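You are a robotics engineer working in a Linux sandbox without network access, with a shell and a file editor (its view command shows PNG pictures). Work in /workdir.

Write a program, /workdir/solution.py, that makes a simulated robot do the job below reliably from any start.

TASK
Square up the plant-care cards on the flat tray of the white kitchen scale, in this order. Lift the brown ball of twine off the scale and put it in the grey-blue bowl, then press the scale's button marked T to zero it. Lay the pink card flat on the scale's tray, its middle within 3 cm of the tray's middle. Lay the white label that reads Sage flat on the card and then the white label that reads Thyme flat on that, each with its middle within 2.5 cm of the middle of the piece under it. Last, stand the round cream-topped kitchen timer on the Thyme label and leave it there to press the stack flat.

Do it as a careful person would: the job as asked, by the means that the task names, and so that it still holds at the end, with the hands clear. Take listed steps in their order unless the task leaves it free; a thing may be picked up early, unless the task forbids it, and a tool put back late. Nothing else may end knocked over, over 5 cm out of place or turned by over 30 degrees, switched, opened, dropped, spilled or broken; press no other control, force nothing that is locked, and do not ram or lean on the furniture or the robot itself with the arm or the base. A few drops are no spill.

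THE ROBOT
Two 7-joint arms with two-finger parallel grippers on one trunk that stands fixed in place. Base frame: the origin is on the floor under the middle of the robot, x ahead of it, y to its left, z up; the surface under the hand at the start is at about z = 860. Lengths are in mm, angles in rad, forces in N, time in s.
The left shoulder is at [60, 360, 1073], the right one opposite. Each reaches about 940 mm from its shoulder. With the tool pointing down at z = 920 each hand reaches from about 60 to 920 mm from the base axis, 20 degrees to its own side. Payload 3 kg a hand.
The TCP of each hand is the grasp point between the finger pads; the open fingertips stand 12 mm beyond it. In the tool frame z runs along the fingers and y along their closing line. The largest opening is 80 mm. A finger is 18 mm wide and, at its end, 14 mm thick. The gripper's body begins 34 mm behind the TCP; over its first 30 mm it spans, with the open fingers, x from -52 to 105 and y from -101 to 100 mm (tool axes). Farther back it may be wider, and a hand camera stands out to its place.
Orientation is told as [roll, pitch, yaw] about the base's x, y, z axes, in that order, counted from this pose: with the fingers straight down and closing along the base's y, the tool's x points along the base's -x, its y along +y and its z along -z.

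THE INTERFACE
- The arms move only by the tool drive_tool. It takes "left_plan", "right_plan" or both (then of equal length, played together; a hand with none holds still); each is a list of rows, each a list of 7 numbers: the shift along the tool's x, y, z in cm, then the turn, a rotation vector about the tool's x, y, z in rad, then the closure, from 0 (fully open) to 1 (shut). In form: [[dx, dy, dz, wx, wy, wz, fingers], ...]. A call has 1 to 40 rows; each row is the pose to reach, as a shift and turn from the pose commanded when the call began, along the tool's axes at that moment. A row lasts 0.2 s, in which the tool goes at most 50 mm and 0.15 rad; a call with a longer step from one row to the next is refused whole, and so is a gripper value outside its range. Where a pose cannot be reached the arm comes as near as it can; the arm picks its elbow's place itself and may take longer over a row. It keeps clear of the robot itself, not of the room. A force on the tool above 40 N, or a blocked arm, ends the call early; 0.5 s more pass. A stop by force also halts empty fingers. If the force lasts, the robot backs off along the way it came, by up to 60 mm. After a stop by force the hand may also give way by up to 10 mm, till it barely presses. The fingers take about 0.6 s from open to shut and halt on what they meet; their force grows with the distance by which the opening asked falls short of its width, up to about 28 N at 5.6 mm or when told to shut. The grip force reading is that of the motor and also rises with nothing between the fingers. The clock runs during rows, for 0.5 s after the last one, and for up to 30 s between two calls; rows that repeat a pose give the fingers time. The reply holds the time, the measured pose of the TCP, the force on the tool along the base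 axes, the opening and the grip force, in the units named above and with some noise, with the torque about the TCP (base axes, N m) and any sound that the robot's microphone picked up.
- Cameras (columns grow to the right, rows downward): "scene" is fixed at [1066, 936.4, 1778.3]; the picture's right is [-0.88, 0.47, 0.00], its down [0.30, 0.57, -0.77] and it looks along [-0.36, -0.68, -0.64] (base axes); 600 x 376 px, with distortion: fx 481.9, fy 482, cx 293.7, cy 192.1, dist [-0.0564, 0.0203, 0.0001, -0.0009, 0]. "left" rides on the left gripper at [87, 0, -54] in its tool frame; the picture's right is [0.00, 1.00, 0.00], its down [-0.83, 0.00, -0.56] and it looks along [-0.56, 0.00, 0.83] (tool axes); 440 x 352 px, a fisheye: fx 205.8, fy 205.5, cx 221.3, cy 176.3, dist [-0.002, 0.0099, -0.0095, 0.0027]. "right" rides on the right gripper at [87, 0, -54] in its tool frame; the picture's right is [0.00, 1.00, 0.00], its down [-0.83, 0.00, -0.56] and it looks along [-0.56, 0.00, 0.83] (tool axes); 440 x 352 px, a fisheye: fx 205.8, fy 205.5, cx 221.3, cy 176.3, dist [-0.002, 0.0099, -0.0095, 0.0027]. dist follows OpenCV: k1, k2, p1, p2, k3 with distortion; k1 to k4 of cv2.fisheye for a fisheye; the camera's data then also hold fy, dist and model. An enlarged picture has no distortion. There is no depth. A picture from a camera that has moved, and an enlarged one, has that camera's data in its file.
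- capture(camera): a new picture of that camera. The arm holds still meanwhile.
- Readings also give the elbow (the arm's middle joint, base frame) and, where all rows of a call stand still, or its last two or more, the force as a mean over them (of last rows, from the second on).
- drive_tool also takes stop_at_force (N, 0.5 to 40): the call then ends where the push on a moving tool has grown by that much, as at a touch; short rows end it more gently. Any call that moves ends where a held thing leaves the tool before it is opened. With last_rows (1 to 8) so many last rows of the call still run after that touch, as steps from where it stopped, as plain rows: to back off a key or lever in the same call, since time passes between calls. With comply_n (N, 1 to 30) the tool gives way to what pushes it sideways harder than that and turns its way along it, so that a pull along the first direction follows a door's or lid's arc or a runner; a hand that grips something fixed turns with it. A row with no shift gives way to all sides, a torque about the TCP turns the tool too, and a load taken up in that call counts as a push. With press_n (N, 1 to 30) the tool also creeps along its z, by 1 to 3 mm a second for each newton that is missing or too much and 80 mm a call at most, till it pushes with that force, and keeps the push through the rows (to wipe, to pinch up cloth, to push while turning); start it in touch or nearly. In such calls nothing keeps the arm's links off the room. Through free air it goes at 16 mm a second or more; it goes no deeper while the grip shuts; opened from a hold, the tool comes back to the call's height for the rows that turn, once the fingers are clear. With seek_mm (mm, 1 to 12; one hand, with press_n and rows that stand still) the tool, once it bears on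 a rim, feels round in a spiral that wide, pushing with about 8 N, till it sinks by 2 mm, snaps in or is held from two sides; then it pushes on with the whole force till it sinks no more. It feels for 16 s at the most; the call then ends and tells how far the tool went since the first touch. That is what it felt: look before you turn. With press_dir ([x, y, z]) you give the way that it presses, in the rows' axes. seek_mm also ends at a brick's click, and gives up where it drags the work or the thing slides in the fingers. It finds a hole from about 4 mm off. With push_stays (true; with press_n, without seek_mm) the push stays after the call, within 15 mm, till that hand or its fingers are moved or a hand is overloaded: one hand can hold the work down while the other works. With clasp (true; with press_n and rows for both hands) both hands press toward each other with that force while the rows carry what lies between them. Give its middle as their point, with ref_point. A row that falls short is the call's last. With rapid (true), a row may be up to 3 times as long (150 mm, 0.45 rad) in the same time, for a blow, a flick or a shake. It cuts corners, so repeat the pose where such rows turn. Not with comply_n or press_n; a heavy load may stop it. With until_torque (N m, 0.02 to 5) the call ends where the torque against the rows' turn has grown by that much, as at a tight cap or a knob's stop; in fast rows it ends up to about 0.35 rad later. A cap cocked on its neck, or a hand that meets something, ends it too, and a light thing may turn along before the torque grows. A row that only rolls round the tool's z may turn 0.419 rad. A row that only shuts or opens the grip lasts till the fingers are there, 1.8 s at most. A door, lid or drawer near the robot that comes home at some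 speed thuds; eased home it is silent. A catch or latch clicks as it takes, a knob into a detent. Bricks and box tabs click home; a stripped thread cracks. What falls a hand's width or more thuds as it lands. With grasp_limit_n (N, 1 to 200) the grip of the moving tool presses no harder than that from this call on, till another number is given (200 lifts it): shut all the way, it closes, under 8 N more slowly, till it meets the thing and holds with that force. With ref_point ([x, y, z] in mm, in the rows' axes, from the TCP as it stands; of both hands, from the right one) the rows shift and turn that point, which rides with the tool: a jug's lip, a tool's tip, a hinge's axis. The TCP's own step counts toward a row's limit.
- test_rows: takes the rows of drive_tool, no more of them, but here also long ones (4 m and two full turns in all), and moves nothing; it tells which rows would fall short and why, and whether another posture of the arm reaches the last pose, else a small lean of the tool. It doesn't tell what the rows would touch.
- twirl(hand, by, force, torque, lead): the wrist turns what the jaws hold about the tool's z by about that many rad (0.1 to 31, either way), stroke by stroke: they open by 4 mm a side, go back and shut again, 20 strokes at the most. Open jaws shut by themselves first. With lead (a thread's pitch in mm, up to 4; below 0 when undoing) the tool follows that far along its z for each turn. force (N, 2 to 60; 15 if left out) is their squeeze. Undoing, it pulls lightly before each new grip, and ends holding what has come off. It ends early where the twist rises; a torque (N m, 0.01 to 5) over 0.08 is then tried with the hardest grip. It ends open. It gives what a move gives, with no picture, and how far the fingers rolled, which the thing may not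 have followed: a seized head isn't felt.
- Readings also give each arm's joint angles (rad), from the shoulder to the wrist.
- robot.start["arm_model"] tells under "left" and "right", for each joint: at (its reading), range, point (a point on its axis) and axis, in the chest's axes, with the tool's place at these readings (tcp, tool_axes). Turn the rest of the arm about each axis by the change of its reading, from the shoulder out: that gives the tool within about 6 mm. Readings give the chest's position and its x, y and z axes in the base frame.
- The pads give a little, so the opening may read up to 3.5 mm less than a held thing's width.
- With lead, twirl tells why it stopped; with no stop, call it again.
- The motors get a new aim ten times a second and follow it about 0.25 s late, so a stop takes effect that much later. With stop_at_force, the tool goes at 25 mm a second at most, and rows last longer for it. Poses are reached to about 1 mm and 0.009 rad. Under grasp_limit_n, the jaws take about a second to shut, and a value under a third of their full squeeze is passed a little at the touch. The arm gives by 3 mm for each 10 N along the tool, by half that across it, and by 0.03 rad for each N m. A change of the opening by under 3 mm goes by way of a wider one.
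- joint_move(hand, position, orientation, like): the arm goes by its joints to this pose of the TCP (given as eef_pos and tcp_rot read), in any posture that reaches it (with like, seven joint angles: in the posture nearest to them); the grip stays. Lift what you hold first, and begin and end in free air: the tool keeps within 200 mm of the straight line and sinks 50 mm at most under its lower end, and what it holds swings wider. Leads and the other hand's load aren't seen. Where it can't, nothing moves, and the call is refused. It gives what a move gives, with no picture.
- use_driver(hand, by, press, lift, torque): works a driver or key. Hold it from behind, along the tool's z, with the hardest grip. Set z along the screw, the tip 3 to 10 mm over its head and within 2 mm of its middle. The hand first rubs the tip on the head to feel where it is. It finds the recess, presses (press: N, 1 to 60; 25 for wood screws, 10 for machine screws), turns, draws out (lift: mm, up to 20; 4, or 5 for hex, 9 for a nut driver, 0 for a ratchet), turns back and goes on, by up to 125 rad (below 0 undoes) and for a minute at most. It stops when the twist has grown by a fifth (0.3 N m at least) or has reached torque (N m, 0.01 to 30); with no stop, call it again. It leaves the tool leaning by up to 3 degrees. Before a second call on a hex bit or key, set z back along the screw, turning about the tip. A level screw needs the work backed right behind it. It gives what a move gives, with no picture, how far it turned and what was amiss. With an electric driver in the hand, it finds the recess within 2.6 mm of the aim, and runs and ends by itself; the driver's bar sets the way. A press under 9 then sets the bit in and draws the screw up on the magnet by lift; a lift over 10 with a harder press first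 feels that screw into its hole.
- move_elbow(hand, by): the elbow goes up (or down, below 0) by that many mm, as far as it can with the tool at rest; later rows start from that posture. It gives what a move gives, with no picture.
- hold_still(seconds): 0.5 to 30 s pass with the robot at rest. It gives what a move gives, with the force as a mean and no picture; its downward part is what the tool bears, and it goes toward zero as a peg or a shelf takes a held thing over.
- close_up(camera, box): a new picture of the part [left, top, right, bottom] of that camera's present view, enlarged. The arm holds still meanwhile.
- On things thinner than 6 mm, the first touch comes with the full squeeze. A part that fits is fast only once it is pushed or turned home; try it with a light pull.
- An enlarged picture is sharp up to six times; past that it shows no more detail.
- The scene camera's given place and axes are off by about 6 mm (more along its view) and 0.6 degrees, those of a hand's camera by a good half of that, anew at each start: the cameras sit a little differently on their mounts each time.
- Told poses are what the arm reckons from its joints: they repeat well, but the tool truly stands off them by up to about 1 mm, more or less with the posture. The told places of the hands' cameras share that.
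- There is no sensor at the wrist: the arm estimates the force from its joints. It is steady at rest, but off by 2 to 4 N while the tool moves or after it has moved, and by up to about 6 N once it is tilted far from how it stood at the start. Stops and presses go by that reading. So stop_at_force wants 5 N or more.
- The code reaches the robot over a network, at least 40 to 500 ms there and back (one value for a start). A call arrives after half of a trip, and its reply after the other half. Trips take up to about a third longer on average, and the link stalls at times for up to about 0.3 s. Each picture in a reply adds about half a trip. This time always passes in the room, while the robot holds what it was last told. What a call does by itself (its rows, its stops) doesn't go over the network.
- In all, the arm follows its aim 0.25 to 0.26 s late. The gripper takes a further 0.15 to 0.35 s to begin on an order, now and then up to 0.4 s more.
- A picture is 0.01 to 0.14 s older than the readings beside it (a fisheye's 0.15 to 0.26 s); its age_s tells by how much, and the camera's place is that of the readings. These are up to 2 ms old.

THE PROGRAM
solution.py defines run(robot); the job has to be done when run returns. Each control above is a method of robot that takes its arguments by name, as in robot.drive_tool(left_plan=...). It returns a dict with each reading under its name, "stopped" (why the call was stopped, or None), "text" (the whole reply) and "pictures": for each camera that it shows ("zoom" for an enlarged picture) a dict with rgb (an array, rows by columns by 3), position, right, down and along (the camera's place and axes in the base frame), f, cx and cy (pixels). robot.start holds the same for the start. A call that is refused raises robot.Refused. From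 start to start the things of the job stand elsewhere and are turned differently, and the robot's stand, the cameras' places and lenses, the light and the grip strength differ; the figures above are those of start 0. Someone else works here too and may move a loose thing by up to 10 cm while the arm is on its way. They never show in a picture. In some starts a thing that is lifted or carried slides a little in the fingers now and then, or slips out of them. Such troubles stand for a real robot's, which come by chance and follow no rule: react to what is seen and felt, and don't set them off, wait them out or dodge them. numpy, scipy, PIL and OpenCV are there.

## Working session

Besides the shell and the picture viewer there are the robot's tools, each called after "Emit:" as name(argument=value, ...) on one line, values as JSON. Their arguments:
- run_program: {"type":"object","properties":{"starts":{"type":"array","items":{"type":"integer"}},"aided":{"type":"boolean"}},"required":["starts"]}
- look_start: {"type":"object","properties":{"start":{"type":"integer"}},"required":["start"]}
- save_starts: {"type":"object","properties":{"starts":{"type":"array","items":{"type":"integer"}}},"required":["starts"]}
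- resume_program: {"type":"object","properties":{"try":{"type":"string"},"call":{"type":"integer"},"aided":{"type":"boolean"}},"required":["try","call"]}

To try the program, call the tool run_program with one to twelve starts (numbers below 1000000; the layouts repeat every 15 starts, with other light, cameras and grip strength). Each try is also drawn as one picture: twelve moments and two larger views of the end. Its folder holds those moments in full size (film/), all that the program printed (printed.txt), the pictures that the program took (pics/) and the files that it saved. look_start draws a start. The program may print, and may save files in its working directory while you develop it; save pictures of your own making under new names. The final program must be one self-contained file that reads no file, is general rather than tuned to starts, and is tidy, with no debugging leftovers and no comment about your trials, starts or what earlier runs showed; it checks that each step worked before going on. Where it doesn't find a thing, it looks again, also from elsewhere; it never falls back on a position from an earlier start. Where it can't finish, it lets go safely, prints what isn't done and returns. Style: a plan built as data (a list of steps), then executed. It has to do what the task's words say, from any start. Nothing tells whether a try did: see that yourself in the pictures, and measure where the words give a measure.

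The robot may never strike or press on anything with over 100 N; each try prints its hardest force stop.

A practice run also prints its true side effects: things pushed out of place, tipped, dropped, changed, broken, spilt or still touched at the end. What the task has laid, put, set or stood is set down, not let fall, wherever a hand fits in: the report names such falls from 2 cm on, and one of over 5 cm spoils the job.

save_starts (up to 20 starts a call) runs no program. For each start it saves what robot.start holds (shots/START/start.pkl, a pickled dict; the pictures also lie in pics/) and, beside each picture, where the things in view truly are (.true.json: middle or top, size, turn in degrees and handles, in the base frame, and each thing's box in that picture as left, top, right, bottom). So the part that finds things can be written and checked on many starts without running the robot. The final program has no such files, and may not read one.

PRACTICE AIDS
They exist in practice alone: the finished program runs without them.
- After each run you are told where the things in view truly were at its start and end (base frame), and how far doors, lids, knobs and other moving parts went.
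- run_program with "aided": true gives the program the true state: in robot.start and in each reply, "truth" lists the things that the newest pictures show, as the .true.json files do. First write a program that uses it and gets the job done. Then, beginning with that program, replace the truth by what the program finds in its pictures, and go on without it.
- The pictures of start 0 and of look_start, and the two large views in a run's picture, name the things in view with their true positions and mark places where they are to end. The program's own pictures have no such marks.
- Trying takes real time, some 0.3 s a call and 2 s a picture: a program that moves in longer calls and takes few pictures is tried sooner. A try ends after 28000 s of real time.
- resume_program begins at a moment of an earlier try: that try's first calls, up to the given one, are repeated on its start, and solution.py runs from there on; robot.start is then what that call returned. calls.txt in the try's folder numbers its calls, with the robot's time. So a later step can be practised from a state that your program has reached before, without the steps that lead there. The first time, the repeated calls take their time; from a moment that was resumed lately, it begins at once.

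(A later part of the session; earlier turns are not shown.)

Emit:
run_program(starts=[31,32,33,34,35,36,37,38,39,40,41,42])

```text
start 31: the program ran to its end; ended at 421 s after 214 calls; force stops 0; side effects: none; picture: runs/014_start31/film.png
truly, at the start (base frame, mm): ball of twine middle [710.0, -10.0, 913.0], turned -90.0 degrees; soaking bowl middle [799.0, 206.0, 890.0], turned 106.0 degrees; kitchen scale tare button middle [604.0, -65.0, 879.0], slid to -0.0 (shut 0.0, open 2.0); index card middle [699.0, -213.0, 861.0], turned 0.0 degrees; kitchen scale pan top [708.0, -10.0, 878.0], turned -90.0 degrees; sage plant label middle [624.0, 252.0, 861.0], turned 0.0 degrees; thyme plant label middle [679.0, 410.0, 861.0], turned 0.0 degrees; kitchen timer middle [808.0, -243.0, 877.0], turned -127.0 degrees; dial middle [808.0, -243.0, 908.0], turned to 0.0 degrees (shut 0.0, open 355.0); kitchen scale middle [690.0, -10.0, 869.0], turned -90.0 degrees
truly, at the end (base frame, mm): ball of twine middle [791.0, 209.0, 899.0], turned -73.0 degrees; soaking bowl middle [799.0, 206.0, 890.0], turned 106.0 degrees; kitchen scale tare button middle [604.0, -65.0, 879.0], slid to -0.0 (shut 0.0, open 2.0); index card middle [707.0, -12.0, 879.0], turned -2.0 degrees; kitchen scale pan top [708.0, -10.0, 878.0], turned -90.0 degrees; sage plant label middle [707.0, -12.0, 880.0], turned -91.0 degrees; thyme plant label middle [707.0, -11.0, 882.0], turned -91.0 degrees; kitchen timer middle [718.0, -12.0, 900.0], turned -126.0 degrees
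truly, parts that move: kitchen scale tare button slides from 0 (shut) to 2 (open) mm: -0 at the start, -0 to 1.4 on the way, -0 at the end; dial turns from 0 (shut) to 355 (open) degrees: 0 at the start, 0 to 0 on the way, 0 at the end; wire vine sprig turns from 0 (shut) to 80 (open) degrees: 0 at the start, 0 to 0 on the way, 0 at the end; wire vine sprig turns from 0 (shut) to 80 (open) degrees: 0 at the start, 0 to 0 on the way, 0 at the end; wire vine sprig turns from 0 (shut) to 80 (open) degrees: 0 at the start, 0 to 0 on the way, 0 at the end; wire vine sprig turns from 0 (shut) to 80 (open) degrees: 0 at the start, 0 to 0 on the way, 0 at the end; wire vine sprig turns from 0 (shut) to 80 (open) degrees: 0 at the start, 0 to 0 on the way, 0 at the end; wire vine sprig turns from 0 (shut) to 80 (open) degrees: 0 at the start, 0 to 0 on the way, 0 at the end
While trying to stand the timer on the Thyme label: the timer slipped out of the fingers

start 32: the program ran to its end; ended at 180 s after 135 calls; force stops 0; side effects: ball of twine was let fall 5 cm into its place; picture: runs/014_start32/film.png
truly, at the start (base frame, mm): ball of twine middle [710.0, -10.0, 913.0], turned -90.0 degrees; soaking bowl middle [787.0, 211.0, 890.0], turned 66.0 degrees; kitchen scale tare button middle [604.0, -65.0, 879.0], slid to -0.0 (shut 0.0, open 2.0); index card middle [615.0, -264.0, 861.0], turned 0.0 degrees; kitchen scale pan top [708.0, -10.0, 878.0], turned -90.0 degrees; sage plant label middle [602.0, 251.0, 861.0], turned 0.0 degrees; thyme plant label middle [657.0, 429.0, 861.0], turned 0.0 degrees; kitchen timer middle [718.0, -145.0, 877.0], turned 173.0 degrees; dial middle [718.0, -145.0, 908.0], turned to 0.0 degrees (shut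 0.0, open 355.0); kitchen scale middle [690.0, -10.0, 869.0], turned -90.0 degrees
truly, at the end (base frame, mm): ball of twine middle [751.0, 102.0, 903.0], turned -113.0 degrees; soaking bowl middle [789.0, 220.0, 890.0], turned 65.0 degrees; kitchen scale tare button middle [604.0, -65.0, 879.0], slid to -0.0 (shut 0.0, open 2.0); index card middle [615.0, -264.0, 861.0], turned 0.0 degrees; kitchen scale pan top [708.0, -10.0, 878.0], turned -90.0 degrees; sage plant label middle [602.0, 251.0, 861.0], turned 0.0 degrees; thyme plant label middle [657.0, 429.0, 861.0], turned 0.0 degrees; kitchen timer middle [718.0, -145.0, 877.0], turned 173.0 degrees; dial middle [718.0, -145.0, 908.0], turned to 0.0 degrees (shut 0.0, open 355.0)
truly, parts that move: kitchen scale tare button slides from 0 (shut) to 2 (open) mm: -0 at the start, -0 to -0 on the way, -0 at the end; dial turns from 0 (shut) to 355 (open) degrees: 0 at the start, 0 to 0 on the way, 0 at the end; wire vine sprig turns from 0 (shut) to 80 (open) degrees: 0 at the start, 0 to 0 on the way, 0 at the end; wire vine sprig turns from 0 (shut) to 80 (open) degrees: 0 at the start, 0 to 0 on the way, 0 at the end; wire vine sprig turns from 0 (shut) to 80 (open) degrees: 0 at the start, 0 to 0 on the way, 0 at the end; wire vine sprig turns from 0 (shut) to 80 (open) degrees: 0 at the start, 0 to 0 on the way, 0 at the end; wire vine sprig turns from 0 (shut) to 80 (open) degrees: 0 at the start, 0 to 0 on the way, 0 at the end; wire vine sprig turns from 0 (shut) to 80 (open) degrees: 0 at the start, 0 to 0 on the way, 0 at the end
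While trying to put the ball of twine in the bowl: the ball slipped out of the fingers
While trying to put the ball of twine in the bowl: the ball is no longer where it was
While trying to put the ball of twine in the bowl: the left hand was stopped on its way
While trying to put the ball of twine in the bowl: the left hand was stopped on its way
While trying to put the ball of twine in the bowl: the left hand was stopped on its way
While trying to put the ball of twine in the bowl: the left hand was stopped on its way
Not done: put the ball of twine in the bowl; press T to zero the scale; lay the card on the tray; lay the Sage label on the card; lay the Thyme label on the Sage label; stand the timer on the Thyme label

start 33: the program ran to its end; ended at 387 s after 199 calls; force stops 1, the hardest at 40 N; side effects: none; picture: runs/014_start33/film.png
truly, at the start (base frame, mm): ball of twine middle [710.0, -60.0, 913.0], turned -90.0 degrees; soaking bowl middle [799.0, 162.0, 890.0], turned 169.0 degrees; kitchen scale tare button middle [604.0, -115.0, 879.0], slid to -0.0 (shut 0.0, open 2.0); index card middle [633.0, -314.0, 861.0], turned 0.0 degrees; kitchen scale pan top [708.0, -60.0, 878.0], turned -90.0 degrees; sage plant label middle [624.0, 109.0, 861.0], turned 0.0 degrees; thyme plant label middle [676.0, 427.0, 861.0], turned 0.0 degrees; kitchen timer middle [787.0, -213.0, 877.0], turned 93.0 degrees; dial middle [787.0, -213.0, 908.0], turned to 0.0 degrees (shut 0.0, open 355.0); kitchen scale middle [690.0, -60.0, 869.0], turned -90.0 degrees
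truly, at the end (base frame, mm): ball of twine middle [790.0, 166.0, 899.0], turned -72.0 degrees; soaking bowl middle [799.0, 162.0, 890.0], turned 169.0 degrees; kitchen scale tare button middle [604.0, -115.0, 879.0], slid to -0.0 (shut 0.0, open 2.0); index card middle [707.0, -61.0, 879.0], turned 0.0 degrees; kitchen scale pan top [708.0, -60.0, 878.0], turned -90.0 degrees; sage plant label middle [709.0, -60.0, 880.0], turned -90.0 degrees; thyme plant label middle [710.0, -60.0, 882.0], turned -90.0 degrees; kitchen timer middle [721.0, -62.0, 900.0], turned 93.0 degrees; dial middle [721.0, -62.0, 931.0], turned to 0.0 degrees (shut 0.0, open 355.0); kitchen scale middle [690.0, -60.0, 869.0], turned -90.0 degrees
truly, parts that move: kitchen scale tare button slides from 0 (shut) to 2 (open) mm: -0 at the start, -0 to 1.5 on the way, -0 at the end; dial turns from 0 (shut) to 355 (open) degrees: 0 at the start, 0 to 0 on the way, 0 at the end; wire vine sprig turns from 0 (shut) to 80 (open) degrees: 0 at the start, 0 to 0 on the way, 0 at the end; wire vine sprig turns from 0 (shut) to 80 (open) degrees: 0 at the start, 0 to 0 on the way, 0 at the end; wire vine sprig turns from 0 (shut) to 80 (open) degrees: 0 at the start, 0 to 0 on the way, 0 at the end; wire vine sprig turns from 0 (shut) to 80 (open) degrees: 0 at the start, 0 to 0 on the way, 0 at the end; wire vine sprig turns from 0 (shut) to 80 (open) degrees: 0 at the start, 0 to 0 on the way, 0 at the end; wire vine sprig turns from 0 (shut) to 80 (open) degrees: 0 at the start, 0 to 0 on the way, 0 at the end
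While trying to lay the card on the tray: the fingers stuck on the card

start 34: the program ran to its end; ended at 391 s after 203 calls; force stops 1, the hardest at 40 N; side effects: none; picture: runs/014_start34/film.png
truly, at the start (base frame, mm): ball of twine middle [710.0, -110.0, 913.0], turned -90.0 degrees; soaking bowl middle [802.0, 122.0, 890.0], turned 1.0 degrees; kitchen scale tare button middle [604.0, -165.0, 879.0], slid to -0.0 (shut 0.0, open 2.0); index card middle [669.0, -347.0, 861.0], turned 0.0 degrees; kitchen scale pan top [708.0, -110.0, 878.0], turned -90.0 degrees; sage plant label middle [656.0, 98.0, 861.0], turned 0.0 degrees; thyme plant label middle [631.0, 424.0, 861.0], turned 0.0 degrees; kitchen timer middle [758.0, -244.0, 877.0], turned 11.0 degrees; kitchen scale middle [690.0, -110.0, 869.0], turned -90.0 degrees; dial middle [758.0, -244.0, 908.0], turned to 0.0 degrees (shut 0.0, open 355.0)
truly, at the end (base frame, mm): ball of twine middle [787.0, 128.0, 899.0], turned -72.0 degrees; soaking bowl middle [802.0, 122.0, 890.0], turned 1.0 degrees; kitchen scale tare button middle [604.0, -165.0, 879.0], slid to -0.0 (shut 0.0, open 2.0); index card middle [706.0, -111.0, 879.0], turned 3.0 degrees; kitchen scale pan top [708.0, -110.0, 878.0], turned -90.0 degrees; sage plant label middle [706.0, -110.0, 880.0], turned 80.0 degrees; thyme plant label middle [707.0, -111.0, 882.0], turned 80.0 degrees; kitchen timer middle [699.0, -111.0, 900.0], turned 11.0 degrees; dial middle [699.0, -111.0, 931.0], turned to 0.0 degrees (shut 0.0, open 355.0); kitchen scale middle [690.0, -110.0, 869.0], turned -90.0 degrees
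truly, parts that move: kitchen scale tare button slides from 0 (shut) to 2 (open) mm: -0 at the start, -0 to 2 on the way, -0 at the end; dial turns from 0 (shut) to 355 (open) degrees: 0 at the start, 0 to 0 on the way, 0 at the end; wire vine sprig turns from 0 (shut) to 80 (open) degrees: 0 at the start, 0 to 0 on the way, 0 at the end; wire vine sprig turns from 0 (shut) to 80 (open) degrees: 0 at the start, 0 to 0 on the way, 0 at the end; wire vine sprig turns from 0 (shut) to 80 (open) degrees: 0 at the start, 0 to 0 on the way, 0 at the end; wire vine sprig turns from 0 (shut) to 80 (open) degrees: 0 at the start, 0 to 0 on the way, 0 at the end; wire vine sprig turns from 0 (shut) to 80 (open) degrees: 0 at the start, 0 to 0 on the way, 0 at the end; wire vine sprig turns from 0 (shut) to 80 (open) degrees: 0 at the start, 0 to 0 on the way, 0 at the end
While trying to lay the card on the tray: the fingers stuck on the card

start 35: the program ran to its end; ended at 386 s after 185 calls; force stops 1, the hardest at 40 N; side effects: none; picture: runs/014_start35/film.png
truly, at the start (base frame, mm): ball of twine middle [660.0, -60.0, 913.0], turned -90.0 degrees; soaking bowl middle [696.0, 177.0, 890.0], turned 16.0 degrees; kitchen scale tare button middle [554.0, -115.0, 879.0], slid to -0.0 (shut 0.0, open 2.0); index card middle [583.0, -267.0, 861.0], turned 0.0 degrees; kitchen scale pan top [658.0, -60.0, 878.0], turned -90.0 degrees; sage plant label middle [560.0, 121.0, 861.0], turned 0.0 degrees; thyme plant label middle [642.0, 455.0, 861.0], turned 0.0 degrees; kitchen timer middle [709.0, -266.0, 877.0], turned 146.0 degrees; dial middle [709.0, -266.0, 908.0], turned to 0.0 degrees (shut 0.0, open 355.0); kitchen scale middle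 [640.0, -60.0, 869.0], turned -90.0 degrees; mini pumpkin middle [910.0, -190.0, 893.0], turned -27.0 degrees; mini pumpkin middle [861.0, -360.0, 893.0], turned -166.0 degrees
truly, at the end (base frame, mm): ball of twine middle [687.0, 181.0, 899.0], turned -72.0 degrees; soaking bowl middle [696.0, 177.0, 890.0], turned 16.0 degrees; kitchen scale tare button middle [554.0, -115.0, 879.0], slid to -0.0 (shut 0.0, open 2.0); index card middle [652.0, -61.0, 879.0], turned 1.0 degrees; kitchen scale pan top [658.0, -60.0, 878.0], turned -90.0 degrees; sage plant label middle [652.0, -59.0, 880.0], turned -90.0 degrees; thyme plant label middle [652.0, -59.0, 882.0], turned -90.0 degrees; kitchen timer middle [666.0, -59.0, 900.0], turned 145.0 degrees; dial middle [666.0, -59.0, 931.0], turned to 0.1 degrees (shut 0.0, open 355.0); mini pumpkin middle [861.0, -360.0, 893.0], turned -166.0 degrees; kitchen scale middle [640.0, -60.0, 869.0], turned -90.0 degrees
truly, parts that move: kitchen scale tare button slides from 0 (shut) to 2 (open) mm: -0 at the start, -0 to 1.6 on the way, -0 at the end; dial turns from 0 (shut) to 355 (open) degrees: 0 at the start, 0 to 0.1 on the way, 0.1 at the end; wire vine sprig turns from 0 (shut) to 80 (open) degrees: 0 at the start, 0 to 0 on the way, 0 at the end; wire vine sprig turns from 0 (shut) to 80 (open) degrees: 0 at the start, 0 to 0 on the way, 0 at the end; wire vine sprig turns from 0 (shut) to 80 (open) degrees: 0 at the start, 0 to 0 on the way, 0 at the end; wire vine sprig turns from 0 (shut) to 80 (open) degrees: 0 at the start, 0 to 0 on the way, 0 at the end; wire vine sprig turns from 0 (shut) to 80 (open) degrees: 0 at the start, 0 to 0 on the way, 0 at the end; wire vine sprig turns from 0 (shut) to 80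 (open) degrees: 0 at the start, 0 to 0 on the way, 0 at the end
While trying to lay the card on the tray: the fingers stuck on the card

start 36: the program ran to its end; ended at 386 s after 189 calls; force stops 0; side effects: none; picture: runs/014_start36/film.png
truly, at the start (base frame, mm): ball of twine middle [660.0, -60.0, 913.0], turned -90.0 degrees; soaking bowl middle [777.0, 158.0, 890.0], turned -8.0 degrees; kitchen scale tare button middle [554.0, -115.0, 879.0], slid to -0.0 (shut 0.0, open 2.0); index card middle [617.0, -260.0, 861.0], turned 0.0 degrees; kitchen scale pan top [658.0, -60.0, 878.0], turned -90.0 degrees; sage plant label middle [565.0, 198.0, 861.0], turned 0.0 degrees; thyme plant label middle [711.0, 375.0, 861.0], turned 0.0 degrees; kitchen timer middle [742.0, -310.0, 877.0], turned 46.0 degrees; kitchen scale middle [640.0, -60.0, 869.0], turned -90.0 degrees; dial middle [742.0, -310.0, 908.0], turned to 0.0 degrees (shut 0.0, open 355.0)
truly, at the end (base frame, mm): ball of twine middle [767.0, 163.0, 899.0], turned -70.0 degrees; soaking bowl middle [777.0, 158.0, 890.0], turned -8.0 degrees; kitchen scale tare button middle [554.0, -115.0, 879.0], slid to -0.0 (shut 0.0, open 2.0); index card middle [657.0, -60.0, 879.0], turned 0.0 degrees; kitchen scale pan top [658.0, -60.0, 878.0], turned -90.0 degrees; sage plant label middle [659.0, -60.0, 880.0], turned 90.0 degrees; thyme plant label middle [660.0, -59.0, 882.0], turned 89.0 degrees; kitchen timer middle [650.0, -60.0, 900.0], turned 46.0 degrees; dial middle [650.0, -60.0, 931.0], turned to 0.0 degrees (shut 0.0, open 355.0); mini pumpkin middle [861.0, -360.0, 893.0], turned -166.0 degrees; kitchen scale middle [640.0, -60.0, 869.0], turned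 -90.0 degrees
truly, parts that move: kitchen scale tare button slides from 0 (shut) to 2 (open) mm: -0 at the start, -0 to 1.6 on the way, -0 at the end; dial turns from 0 (shut) to 355 (open) degrees: 0 at the start, 0 to 0 on the way, 0 at the end; wire vine sprig turns from 0 (shut) to 80 (open) degrees: 0 at the start, 0 to 0 on the way, 0 at the end; wire vine sprig turns from 0 (shut) to 80 (open) degrees: 0 at the start, 0 to 0 on the way, 0 at the end; wire vine sprig turns from 0 (shut) to 80 (open) degrees: 0 at the start, 0 to 0 on the way, 0 at the end; wire vine sprig turns from 0 (shut) to 80 (open) degrees: 0 at the start, 0 to 0 on the way, 0 at the end; wire vine sprig turns from 0 (shut) to 80 (open) degrees: 0 at the start, 0 to 0 on the way, 0 at the end; wire vine sprig turns from 0 (shut) to 80 (open) degrees: 0 at the start, 0 to 0 on the way, 0 at the end

start 37: the program ran to its end; ended at 385 s after 182 calls; force stops 0; side effects: none; picture: runs/014_start37/film.png
truly, at the start (base frame, mm): ball of twine middle [710.0, -60.0, 913.0], turned -90.0 degrees; soaking bowl middle [764.0, 165.0, 890.0], turned 148.0 degrees; kitchen scale tare button middle [604.0, -115.0, 879.0], slid to -0.0 (shut 0.0, open 2.0); index card middle [673.0, -292.0, 861.0], turned 0.0 degrees; kitchen scale pan top [708.0, -60.0, 878.0], turned -90.0 degrees; sage plant label middle [616.0, 239.0, 861.0], turned 0.0 degrees; thyme plant label middle [699.0, 457.0, 861.0], turned 0.0 degrees; kitchen timer middle [802.0, -217.0, 877.0], turned 34.0 degrees; dial middle [802.0, -217.0, 908.0], turned to 0.0 degrees (shut 0.0, open 355.0); kitchen scale middle [690.0, -60.0, 869.0], turned -90.0 degrees
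truly, at the end (base frame, mm): ball of twine middle [756.0, 169.0, 899.0], turned -73.0 degrees; soaking bowl middle [764.0, 165.0, 890.0], turned 148.0 degrees; kitchen scale tare button middle [604.0, -115.0, 879.0], slid to -0.0 (shut 0.0, open 2.0); index card middle [700.0, -59.0, 879.0], turned 2.0 degrees; kitchen scale pan top [708.0, -60.0, 878.0], turned -90.0 degrees; sage plant label middle [701.0, -59.0, 880.0], turned -89.0 degrees; thyme plant label middle [701.0, -59.0, 882.0], turned -89.0 degrees; kitchen timer middle [714.0, -57.0, 900.0], turned 34.0 degrees; dial middle [714.0, -57.0, 931.0], turned to 0.0 degrees (shut 0.0, open 355.0); kitchen scale middle [690.0, -60.0, 869.0], turned -90.0 degrees
truly, parts that move: kitchen scale tare button slides from 0 (shut) to 2 (open) mm: -0 at the start, -0 to 1.4 on the way, -0 at the end; dial turns from 0 (shut) to 355 (open) degrees: 0 at the start, 0 to 0 on the way, 0 at the end; wire vine sprig turns from 0 (shut) to 80 (open) degrees: 0 at the start, 0 to 0 on the way, 0 at the end; wire vine sprig turns from 0 (shut) to 80 (open) degrees: 0 at the start, 0 to 0 on the way, 0 at the end; wire vine sprig turns from 0 (shut) to 80 (open) degrees: 0 at the start, 0 to 0 on the way, 0 at the end; wire vine sprig turns from 0 (shut) to 80 (open) degrees: 0 at the start, 0 to 0 on the way, 0 at the end; wire vine sprig turns from 0 (shut) to 80 (open) degrees: 0 at the start, 0 to 0 on the way, 0 at the end; wire vine sprig turns from 0 (shut) to 80 (open) degrees: 0 at the start, 0 to 0 on the way, 0 at the end

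start 38: the program ran to its end; ended at 401 s after 191 calls; force stops 0; side effects: none; picture: runs/014_start38/film.png
truly, at the start (base frame, mm): ball of twine middle [760.0, -60.0, 913.0], turned -90.0 degrees; soaking bowl middle [776.0, 278.0, 890.0], turned -89.0 degrees; kitchen scale tare button middle [654.0, -115.0, 879.0], slid to -0.0 (shut 0.0, open 2.0); index card middle [739.0, -311.0, 861.0], turned 0.0 degrees; kitchen scale pan top [758.0, -60.0, 878.0], turned -90.0 degrees; sage plant label middle [690.0, 120.0, 861.0], turned 0.0 degrees; thyme plant label middle [757.0, 454.0, 861.0], turned 0.0 degrees; kitchen timer middle [773.0, -210.0, 877.0], turned 39.0 degrees; dial middle [773.0, -210.0, 908.0], turned to 0.0 degrees (shut 0.0, open 355.0); kitchen scale middle [740.0, -60.0, 869.0], turned -90.0 degrees
truly, at the end (base frame, mm): ball of twine middle [759.0, 279.0, 899.0], turned -65.0 degrees; soaking bowl middle [776.0, 278.0, 890.0], turned -89.0 degrees; kitchen scale tare button middle [654.0, -115.0, 879.0], slid to -0.0 (shut 0.0, open 2.0); index card middle [755.0, -62.0, 879.0], turned 0.0 degrees; kitchen scale pan top [758.0, -60.0, 878.0], turned -90.0 degrees; sage plant label middle [754.0, -60.0, 880.0], turned -90.0 degrees; thyme plant label middle [756.0, -62.0, 882.0], turned -90.0 degrees; kitchen timer middle [765.0, -64.0, 900.0], turned 38.0 degrees
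truly, parts that move: kitchen scale tare button slides from 0 (shut) to 2 (open) mm: -0 at the start, -0 to 2 on the way, -0 at the end; dial turns from 0 (shut) to 355 (open) degrees: 0 at the start, 0 to 0 on the way, 0 at the end; wire vine sprig turns from 0 (shut) to 80 (open) degrees: 0 at the start, 0 to 0 on the way, 0 at the end; wire vine sprig turns from 0 (shut) to 80 (open) degrees: 0 at the start, 0 to 0 on the way, 0 at the end; wire vine sprig turns from 0 (shut) to 80 (open) degrees: 0 at the start, 0 to 0 on the way, 0 at the end; wire vine sprig turns from 0 (shut) to 80 (open) degrees: 0 at the start, 0 to 0 on the way, 0 at the end; wire vine sprig turns from 0 (shut) to 80 (open) degrees: 0 at the start, 0 to 0 on the way, 0 at the end; wire vine sprig turns from 0 (shut) to 80 (open) degrees: 0 at the start, 0 to 0 on the way, 0 at the end

start 39: the program ran to its end; ended at 367 s after 190 calls; force stops 0; side effects: none; picture: runs/014_start39/film.png
truly, at the start (base frame, mm): ball of twine middle [660.0, -110.0, 913.0], turned -90.0 degrees; soaking bowl middle [727.0, 144.0, 890.0], turned -103.0 degrees; kitchen scale tare button middle [554.0, -165.0, 879.0], slid to -0.0 (shut 0.0, open 2.0); index card middle [584.0, -248.0, 861.0], turned 0.0 degrees; kitchen scale pan top [658.0, -110.0, 878.0], turned -90.0 degrees; sage plant label middle [545.0, 61.0, 861.0], turned 0.0 degrees; thyme plant label middle [596.0, 347.0, 861.0], turned 0.0 degrees; kitchen timer middle [741.0, -372.0, 877.0], turned -46.0 degrees; kitchen scale middle [640.0, -110.0, 869.0], turned -90.0 degrees; dial middle [741.0, -372.0, 908.0], turned to 0.0 degrees (shut 0.0, open 355.0)
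truly, at the end (base frame, mm): ball of twine middle [718.0, 148.0, 899.0], turned -70.0 degrees; soaking bowl middle [727.0, 144.0, 890.0], turned -103.0 degrees; kitchen scale tare button middle [554.0, -165.0, 879.0], slid to -0.0 (shut 0.0, open 2.0); index card middle [657.0, -110.0, 879.0], turned -2.0 degrees; kitchen scale pan top [658.0, -110.0, 878.0], turned -90.0 degrees; sage plant label middle [658.0, -110.0, 880.0], turned 88.0 degrees; thyme plant label middle [660.0, -110.0, 882.0], turned 88.0 degrees; kitchen timer middle [650.0, -110.0, 900.0], turned -46.0 degrees; dial middle [650.0, -110.0, 931.0], turned to 0.0 degrees (shut 0.0, open 355.0); kitchen scale middle [640.0, -110.0, 869.0], turned -90.0 degrees; mini pumpkin middle [861.0, -410.0, 893.0], turned -166.0 degrees
truly, parts that move: kitchen scale tare button slides from 0 (shut) to 2 (open) mm: -0 at the start, -0 to 1.4 on the way, -0 at the end; dial turns from 0 (shut) to 355 (open) degrees: 0 at the start, 0 to 0 on the way, 0 at the end; wire vine sprig turns from 0 (shut) to 80 (open) degrees: 0 at the start, 0 to 0 on the way, 0 at the end; wire vine sprig turns from 0 (shut) to 80 (open) degrees: 0 at the start, 0 to 0 on the way, 0 at the end; wire vine sprig turns from 0 (shut) to 80 (open) degrees: 0 at the start, 0 to 0 on the way, 0 at the end; wire vine sprig turns from 0 (shut) to 80 (open) degrees: 0 at the start, 0 to 0 on the way, 0 at the end; wire vine sprig turns from 0 (shut) to 80 (open) degrees: 0 at the start, 0 to 0 on the way, 0 at the end; wire vine sprig turns from 0 (shut) to 80 (open) degrees: 0 at the start, 0 to 0 on the way, 0 at the end

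start 40: the program ran to its end; ended at 408 s after 201 calls; force stops 0; side effects: none; picture: runs/014_start40/film.png
truly, at the start (base frame, mm): ball of twine middle [710.0, -60.0, 913.0], turned -90.0 degrees; soaking bowl middle [779.0, 245.0, 890.0], turned -39.0 degrees; kitchen scale tare button middle [604.0, -115.0, 879.0], slid to -0.0 (shut 0.0, open 2.0); index card middle [653.0, -319.0, 861.0], turned 0.0 degrees; kitchen scale pan top [708.0, -60.0, 878.0], turned -90.0 degrees; sage plant label middle [622.0, 97.0, 861.0], turned 0.0 degrees; thyme plant label middle [619.0, 372.0, 861.0], turned 0.0 degrees; kitchen timer middle [806.0, -238.0, 877.0], turned 22.0 degrees; dial middle [806.0, -238.0, 908.0], turned to 0.0 degrees (shut 0.0, open 355.0); kitchen scale middle [690.0, -60.0, 869.0], turned -90.0 degrees
truly, at the end (base frame, mm): ball of twine middle [770.0, 248.0, 899.0], turned -66.0 degrees; soaking bowl middle [779.0, 245.0, 890.0], turned -39.0 degrees; kitchen scale tare button middle [604.0, -115.0, 879.0], slid to -0.0 (shut 0.0, open 2.0); index card middle [704.0, -61.0, 879.0], turned 2.0 degrees; kitchen scale pan top [708.0, -60.0, 878.0], turned -90.0 degrees; sage plant label middle [703.0, -59.0, 880.0], turned 93.0 degrees; thyme plant label middle [705.0, -60.0, 882.0], turned 93.0 degrees; kitchen timer middle [694.0, -63.0, 900.0], turned 22.0 degrees; dial middle [694.0, -63.0, 931.0], turned to 0.0 degrees (shut 0.0, open 355.0); kitchen scale middle [690.0, -60.0, 869.0], turned -90.0 degrees
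truly, parts that move: kitchen scale tare button slides from 0 (shut) to 2 (open) mm: -0 at the start, -0 to 1.4 on the way, -0 at the end; dial turns from 0 (shut) to 355 (open) degrees: 0 at the start, 0 to 0 on the way, 0 at the end; wire vine sprig turns from 0 (shut) to 80 (open) degrees: 0 at the start, 0 to 0 on the way, 0 at the end; wire vine sprig turns from 0 (shut) to 80 (open) degrees: 0 at the start, 0 to 0 on the way, 0 at the end; wire vine sprig turns from 0 (shut) to 80 (open) degrees: 0 at the start, 0 to 0 on the way, 0 at the end; wire vine sprig turns from 0 (shut) to 80 (open) degrees: 0 at the start, 0 to 0 on the way, 0 at the end; wire vine sprig turns from 0 (shut) to 80 (open) degrees: 0 at the start, 0 to 0 on the way, 0 at the end; wire vine sprig turns from 0 (shut) to 80 (open) degrees: 0 at the start, 0 to 0 on the way, 0 at the end

start 41: the program ran to its end; ended at 440 s after 189 calls; force stops 0; side effects: none; picture: runs/014_start41/film.png
truly, at the start (base frame, mm): ball of twine middle [710.0, -60.0, 913.0], turned -90.0 degrees; soaking bowl middle [818.0, 180.0, 890.0], turned 165.0 degrees; kitchen scale tare button middle [604.0, -115.0, 879.0], slid to -0.0 (shut 0.0, open 2.0); index card middle [700.0, -196.0, 861.0], turned 0.0 degrees; kitchen scale pan top [708.0, -60.0, 878.0], turned -90.0 degrees; sage plant label middle [625.0, 102.0, 861.0], turned 0.0 degrees; thyme plant label middle [624.0, 270.0, 861.0], turned 0.0 degrees; kitchen timer middle [831.0, -219.0, 877.0], turned -29.0 degrees; dial middle [831.0, -219.0, 908.0], turned to 0.0 degrees (shut 0.0, open 355.0); kitchen scale middle [690.0, -60.0, 869.0], turned -90.0 degrees
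truly, at the end (base frame, mm): ball of twine middle [809.0, 183.0, 899.0], turned -70.0 degrees; soaking bowl middle [818.0, 180.0, 890.0], turned 165.0 degrees; kitchen scale tare button middle [604.0, -115.0, 879.0], slid to -0.0 (shut 0.0, open 2.0); index card middle [708.0, -60.0, 879.0], turned 2.0 degrees; kitchen scale pan top [708.0, -60.0, 878.0], turned -90.0 degrees; sage plant label middle [709.0, -60.0, 880.0], turned 92.0 degrees; thyme plant label middle [710.0, -61.0, 882.0], turned 92.0 degrees; kitchen timer middle [699.0, -62.0, 900.0], turned -29.0 degrees; dial middle [699.0, -62.0, 931.0], turned to 0.0 degrees (shut 0.0, open 355.0); kitchen scale middle [690.0, -60.0, 869.0], turned -90.0 degrees
truly, parts that move: kitchen scale tare button slides from 0 (shut) to 2 (open) mm: -0 at the start, -0 to 1.5 on the way, -0 at the end; dial turns from 0 (shut) to 355 (open) degrees: 0 at the start, 0 to 0 on the way, 0 at the end; wire vine sprig turns from 0 (shut) to 80 (open) degrees: 0 at the start, 0 to 0 on the way, 0 at the end; wire vine sprig turns from 0 (shut) to 80 (open) degrees: 0 at the start, 0 to 0 on the way, 0 at the end; wire vine sprig turns from 0 (shut) to 80 (open) degrees: 0 at the start, 0 to 0 on the way, 0 at the end; wire vine sprig turns from 0 (shut) to 80 (open) degrees: 0 at the start, 0 to 0 on the way, 0 at the end; wire vine sprig turns from 0 (shut) to 80 (open) degrees: 0 at the start, 0 to 0 on the way, 0 at the end; wire vine sprig turns from 0 (shut) to 80 (open) degrees: 0 at the start, 0 to 0 on the way, 0 at the end

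start 42: the program ran to its end; ended at 489 s after 249 calls; force stops 0; side effects: none; picture: runs/014_start42/film.png
truly, at the start (base frame, mm): ball of twine middle [760.0, -10.0, 913.0], turned -90.0 degrees; soaking bowl middle [840.0, 180.0, 890.0], turned -90.0 degrees; kitchen scale tare button middle [654.0, -65.0, 879.0], slid to -0.0 (shut 0.0, open 2.0); index card middle [721.0, -177.0, 861.0], turned 0.0 degrees; kitchen scale pan top [758.0, -10.0, 878.0], turned -90.0 degrees; sage plant label middle [699.0, 289.0, 861.0], turned 0.0 degrees; thyme plant label middle [768.0, 379.0, 861.0], turned 0.0 degrees; kitchen timer middle [872.0, -172.0, 877.0], turned 135.0 degrees; kitchen scale middle [740.0, -10.0, 869.0], turned -90.0 degrees; dial middle [872.0, -172.0, 908.0], turned to 0.0 degrees (shut 0.0, open 355.0)
truly, at the end (base frame, mm): ball of twine middle [831.0, 183.0, 899.0], turned -75.0 degrees; soaking bowl middle [840.0, 180.0, 890.0], turned -90.0 degrees; kitchen scale tare button middle [654.0, -65.0, 879.0], slid to -0.0 (shut 0.0, open 2.0); index card middle [750.0, -10.0, 879.0], turned 2.0 degrees; kitchen scale pan top [758.0, -10.0, 878.0], turned -90.0 degrees; sage plant label middle [751.0, -9.0, 880.0], turned 93.0 degrees; thyme plant label middle [752.0, -9.0, 882.0], turned 94.0 degrees; kitchen timer middle [743.0, -10.0, 900.0], turned 135.0 degrees
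truly, parts that move: kitchen scale tare button slides from 0 (shut) to 2 (open) mm: -0 at the start, -0 to 1.5 on the way, -0 at the end; dial turns from 0 (shut) to 355 (open) degrees: 0 at the start, 0 to 0 on the way, 0 at the end; wire vine sprig turns from 0 (shut) to 80 (open) degrees: 0 at the start, 0 to 0 on the way, 0 at the end; wire vine sprig turns from 0 (shut) to 80 (open) degrees: 0 at the start, 0 to 0 on the way, 0 at the end; wire vine sprig turns from 0 (shut) to 80 (open) degrees: 0 at the start, 0 to 0 on the way, 0 at the end; wire vine sprig turns from 0 (shut) to 80 (open) degrees: 0 at the start, 0 to 0 on the way, 0 at the end; wire vine sprig turns from 0 (shut) to 80 (open) degrees: 0 at the start, 0 to 0 on the way, 0 at the end; wire vine sprig turns from 0 (shut) to 80 (open) degrees: 0 at the start, 0 to 0 on the way, 0 at the end
```

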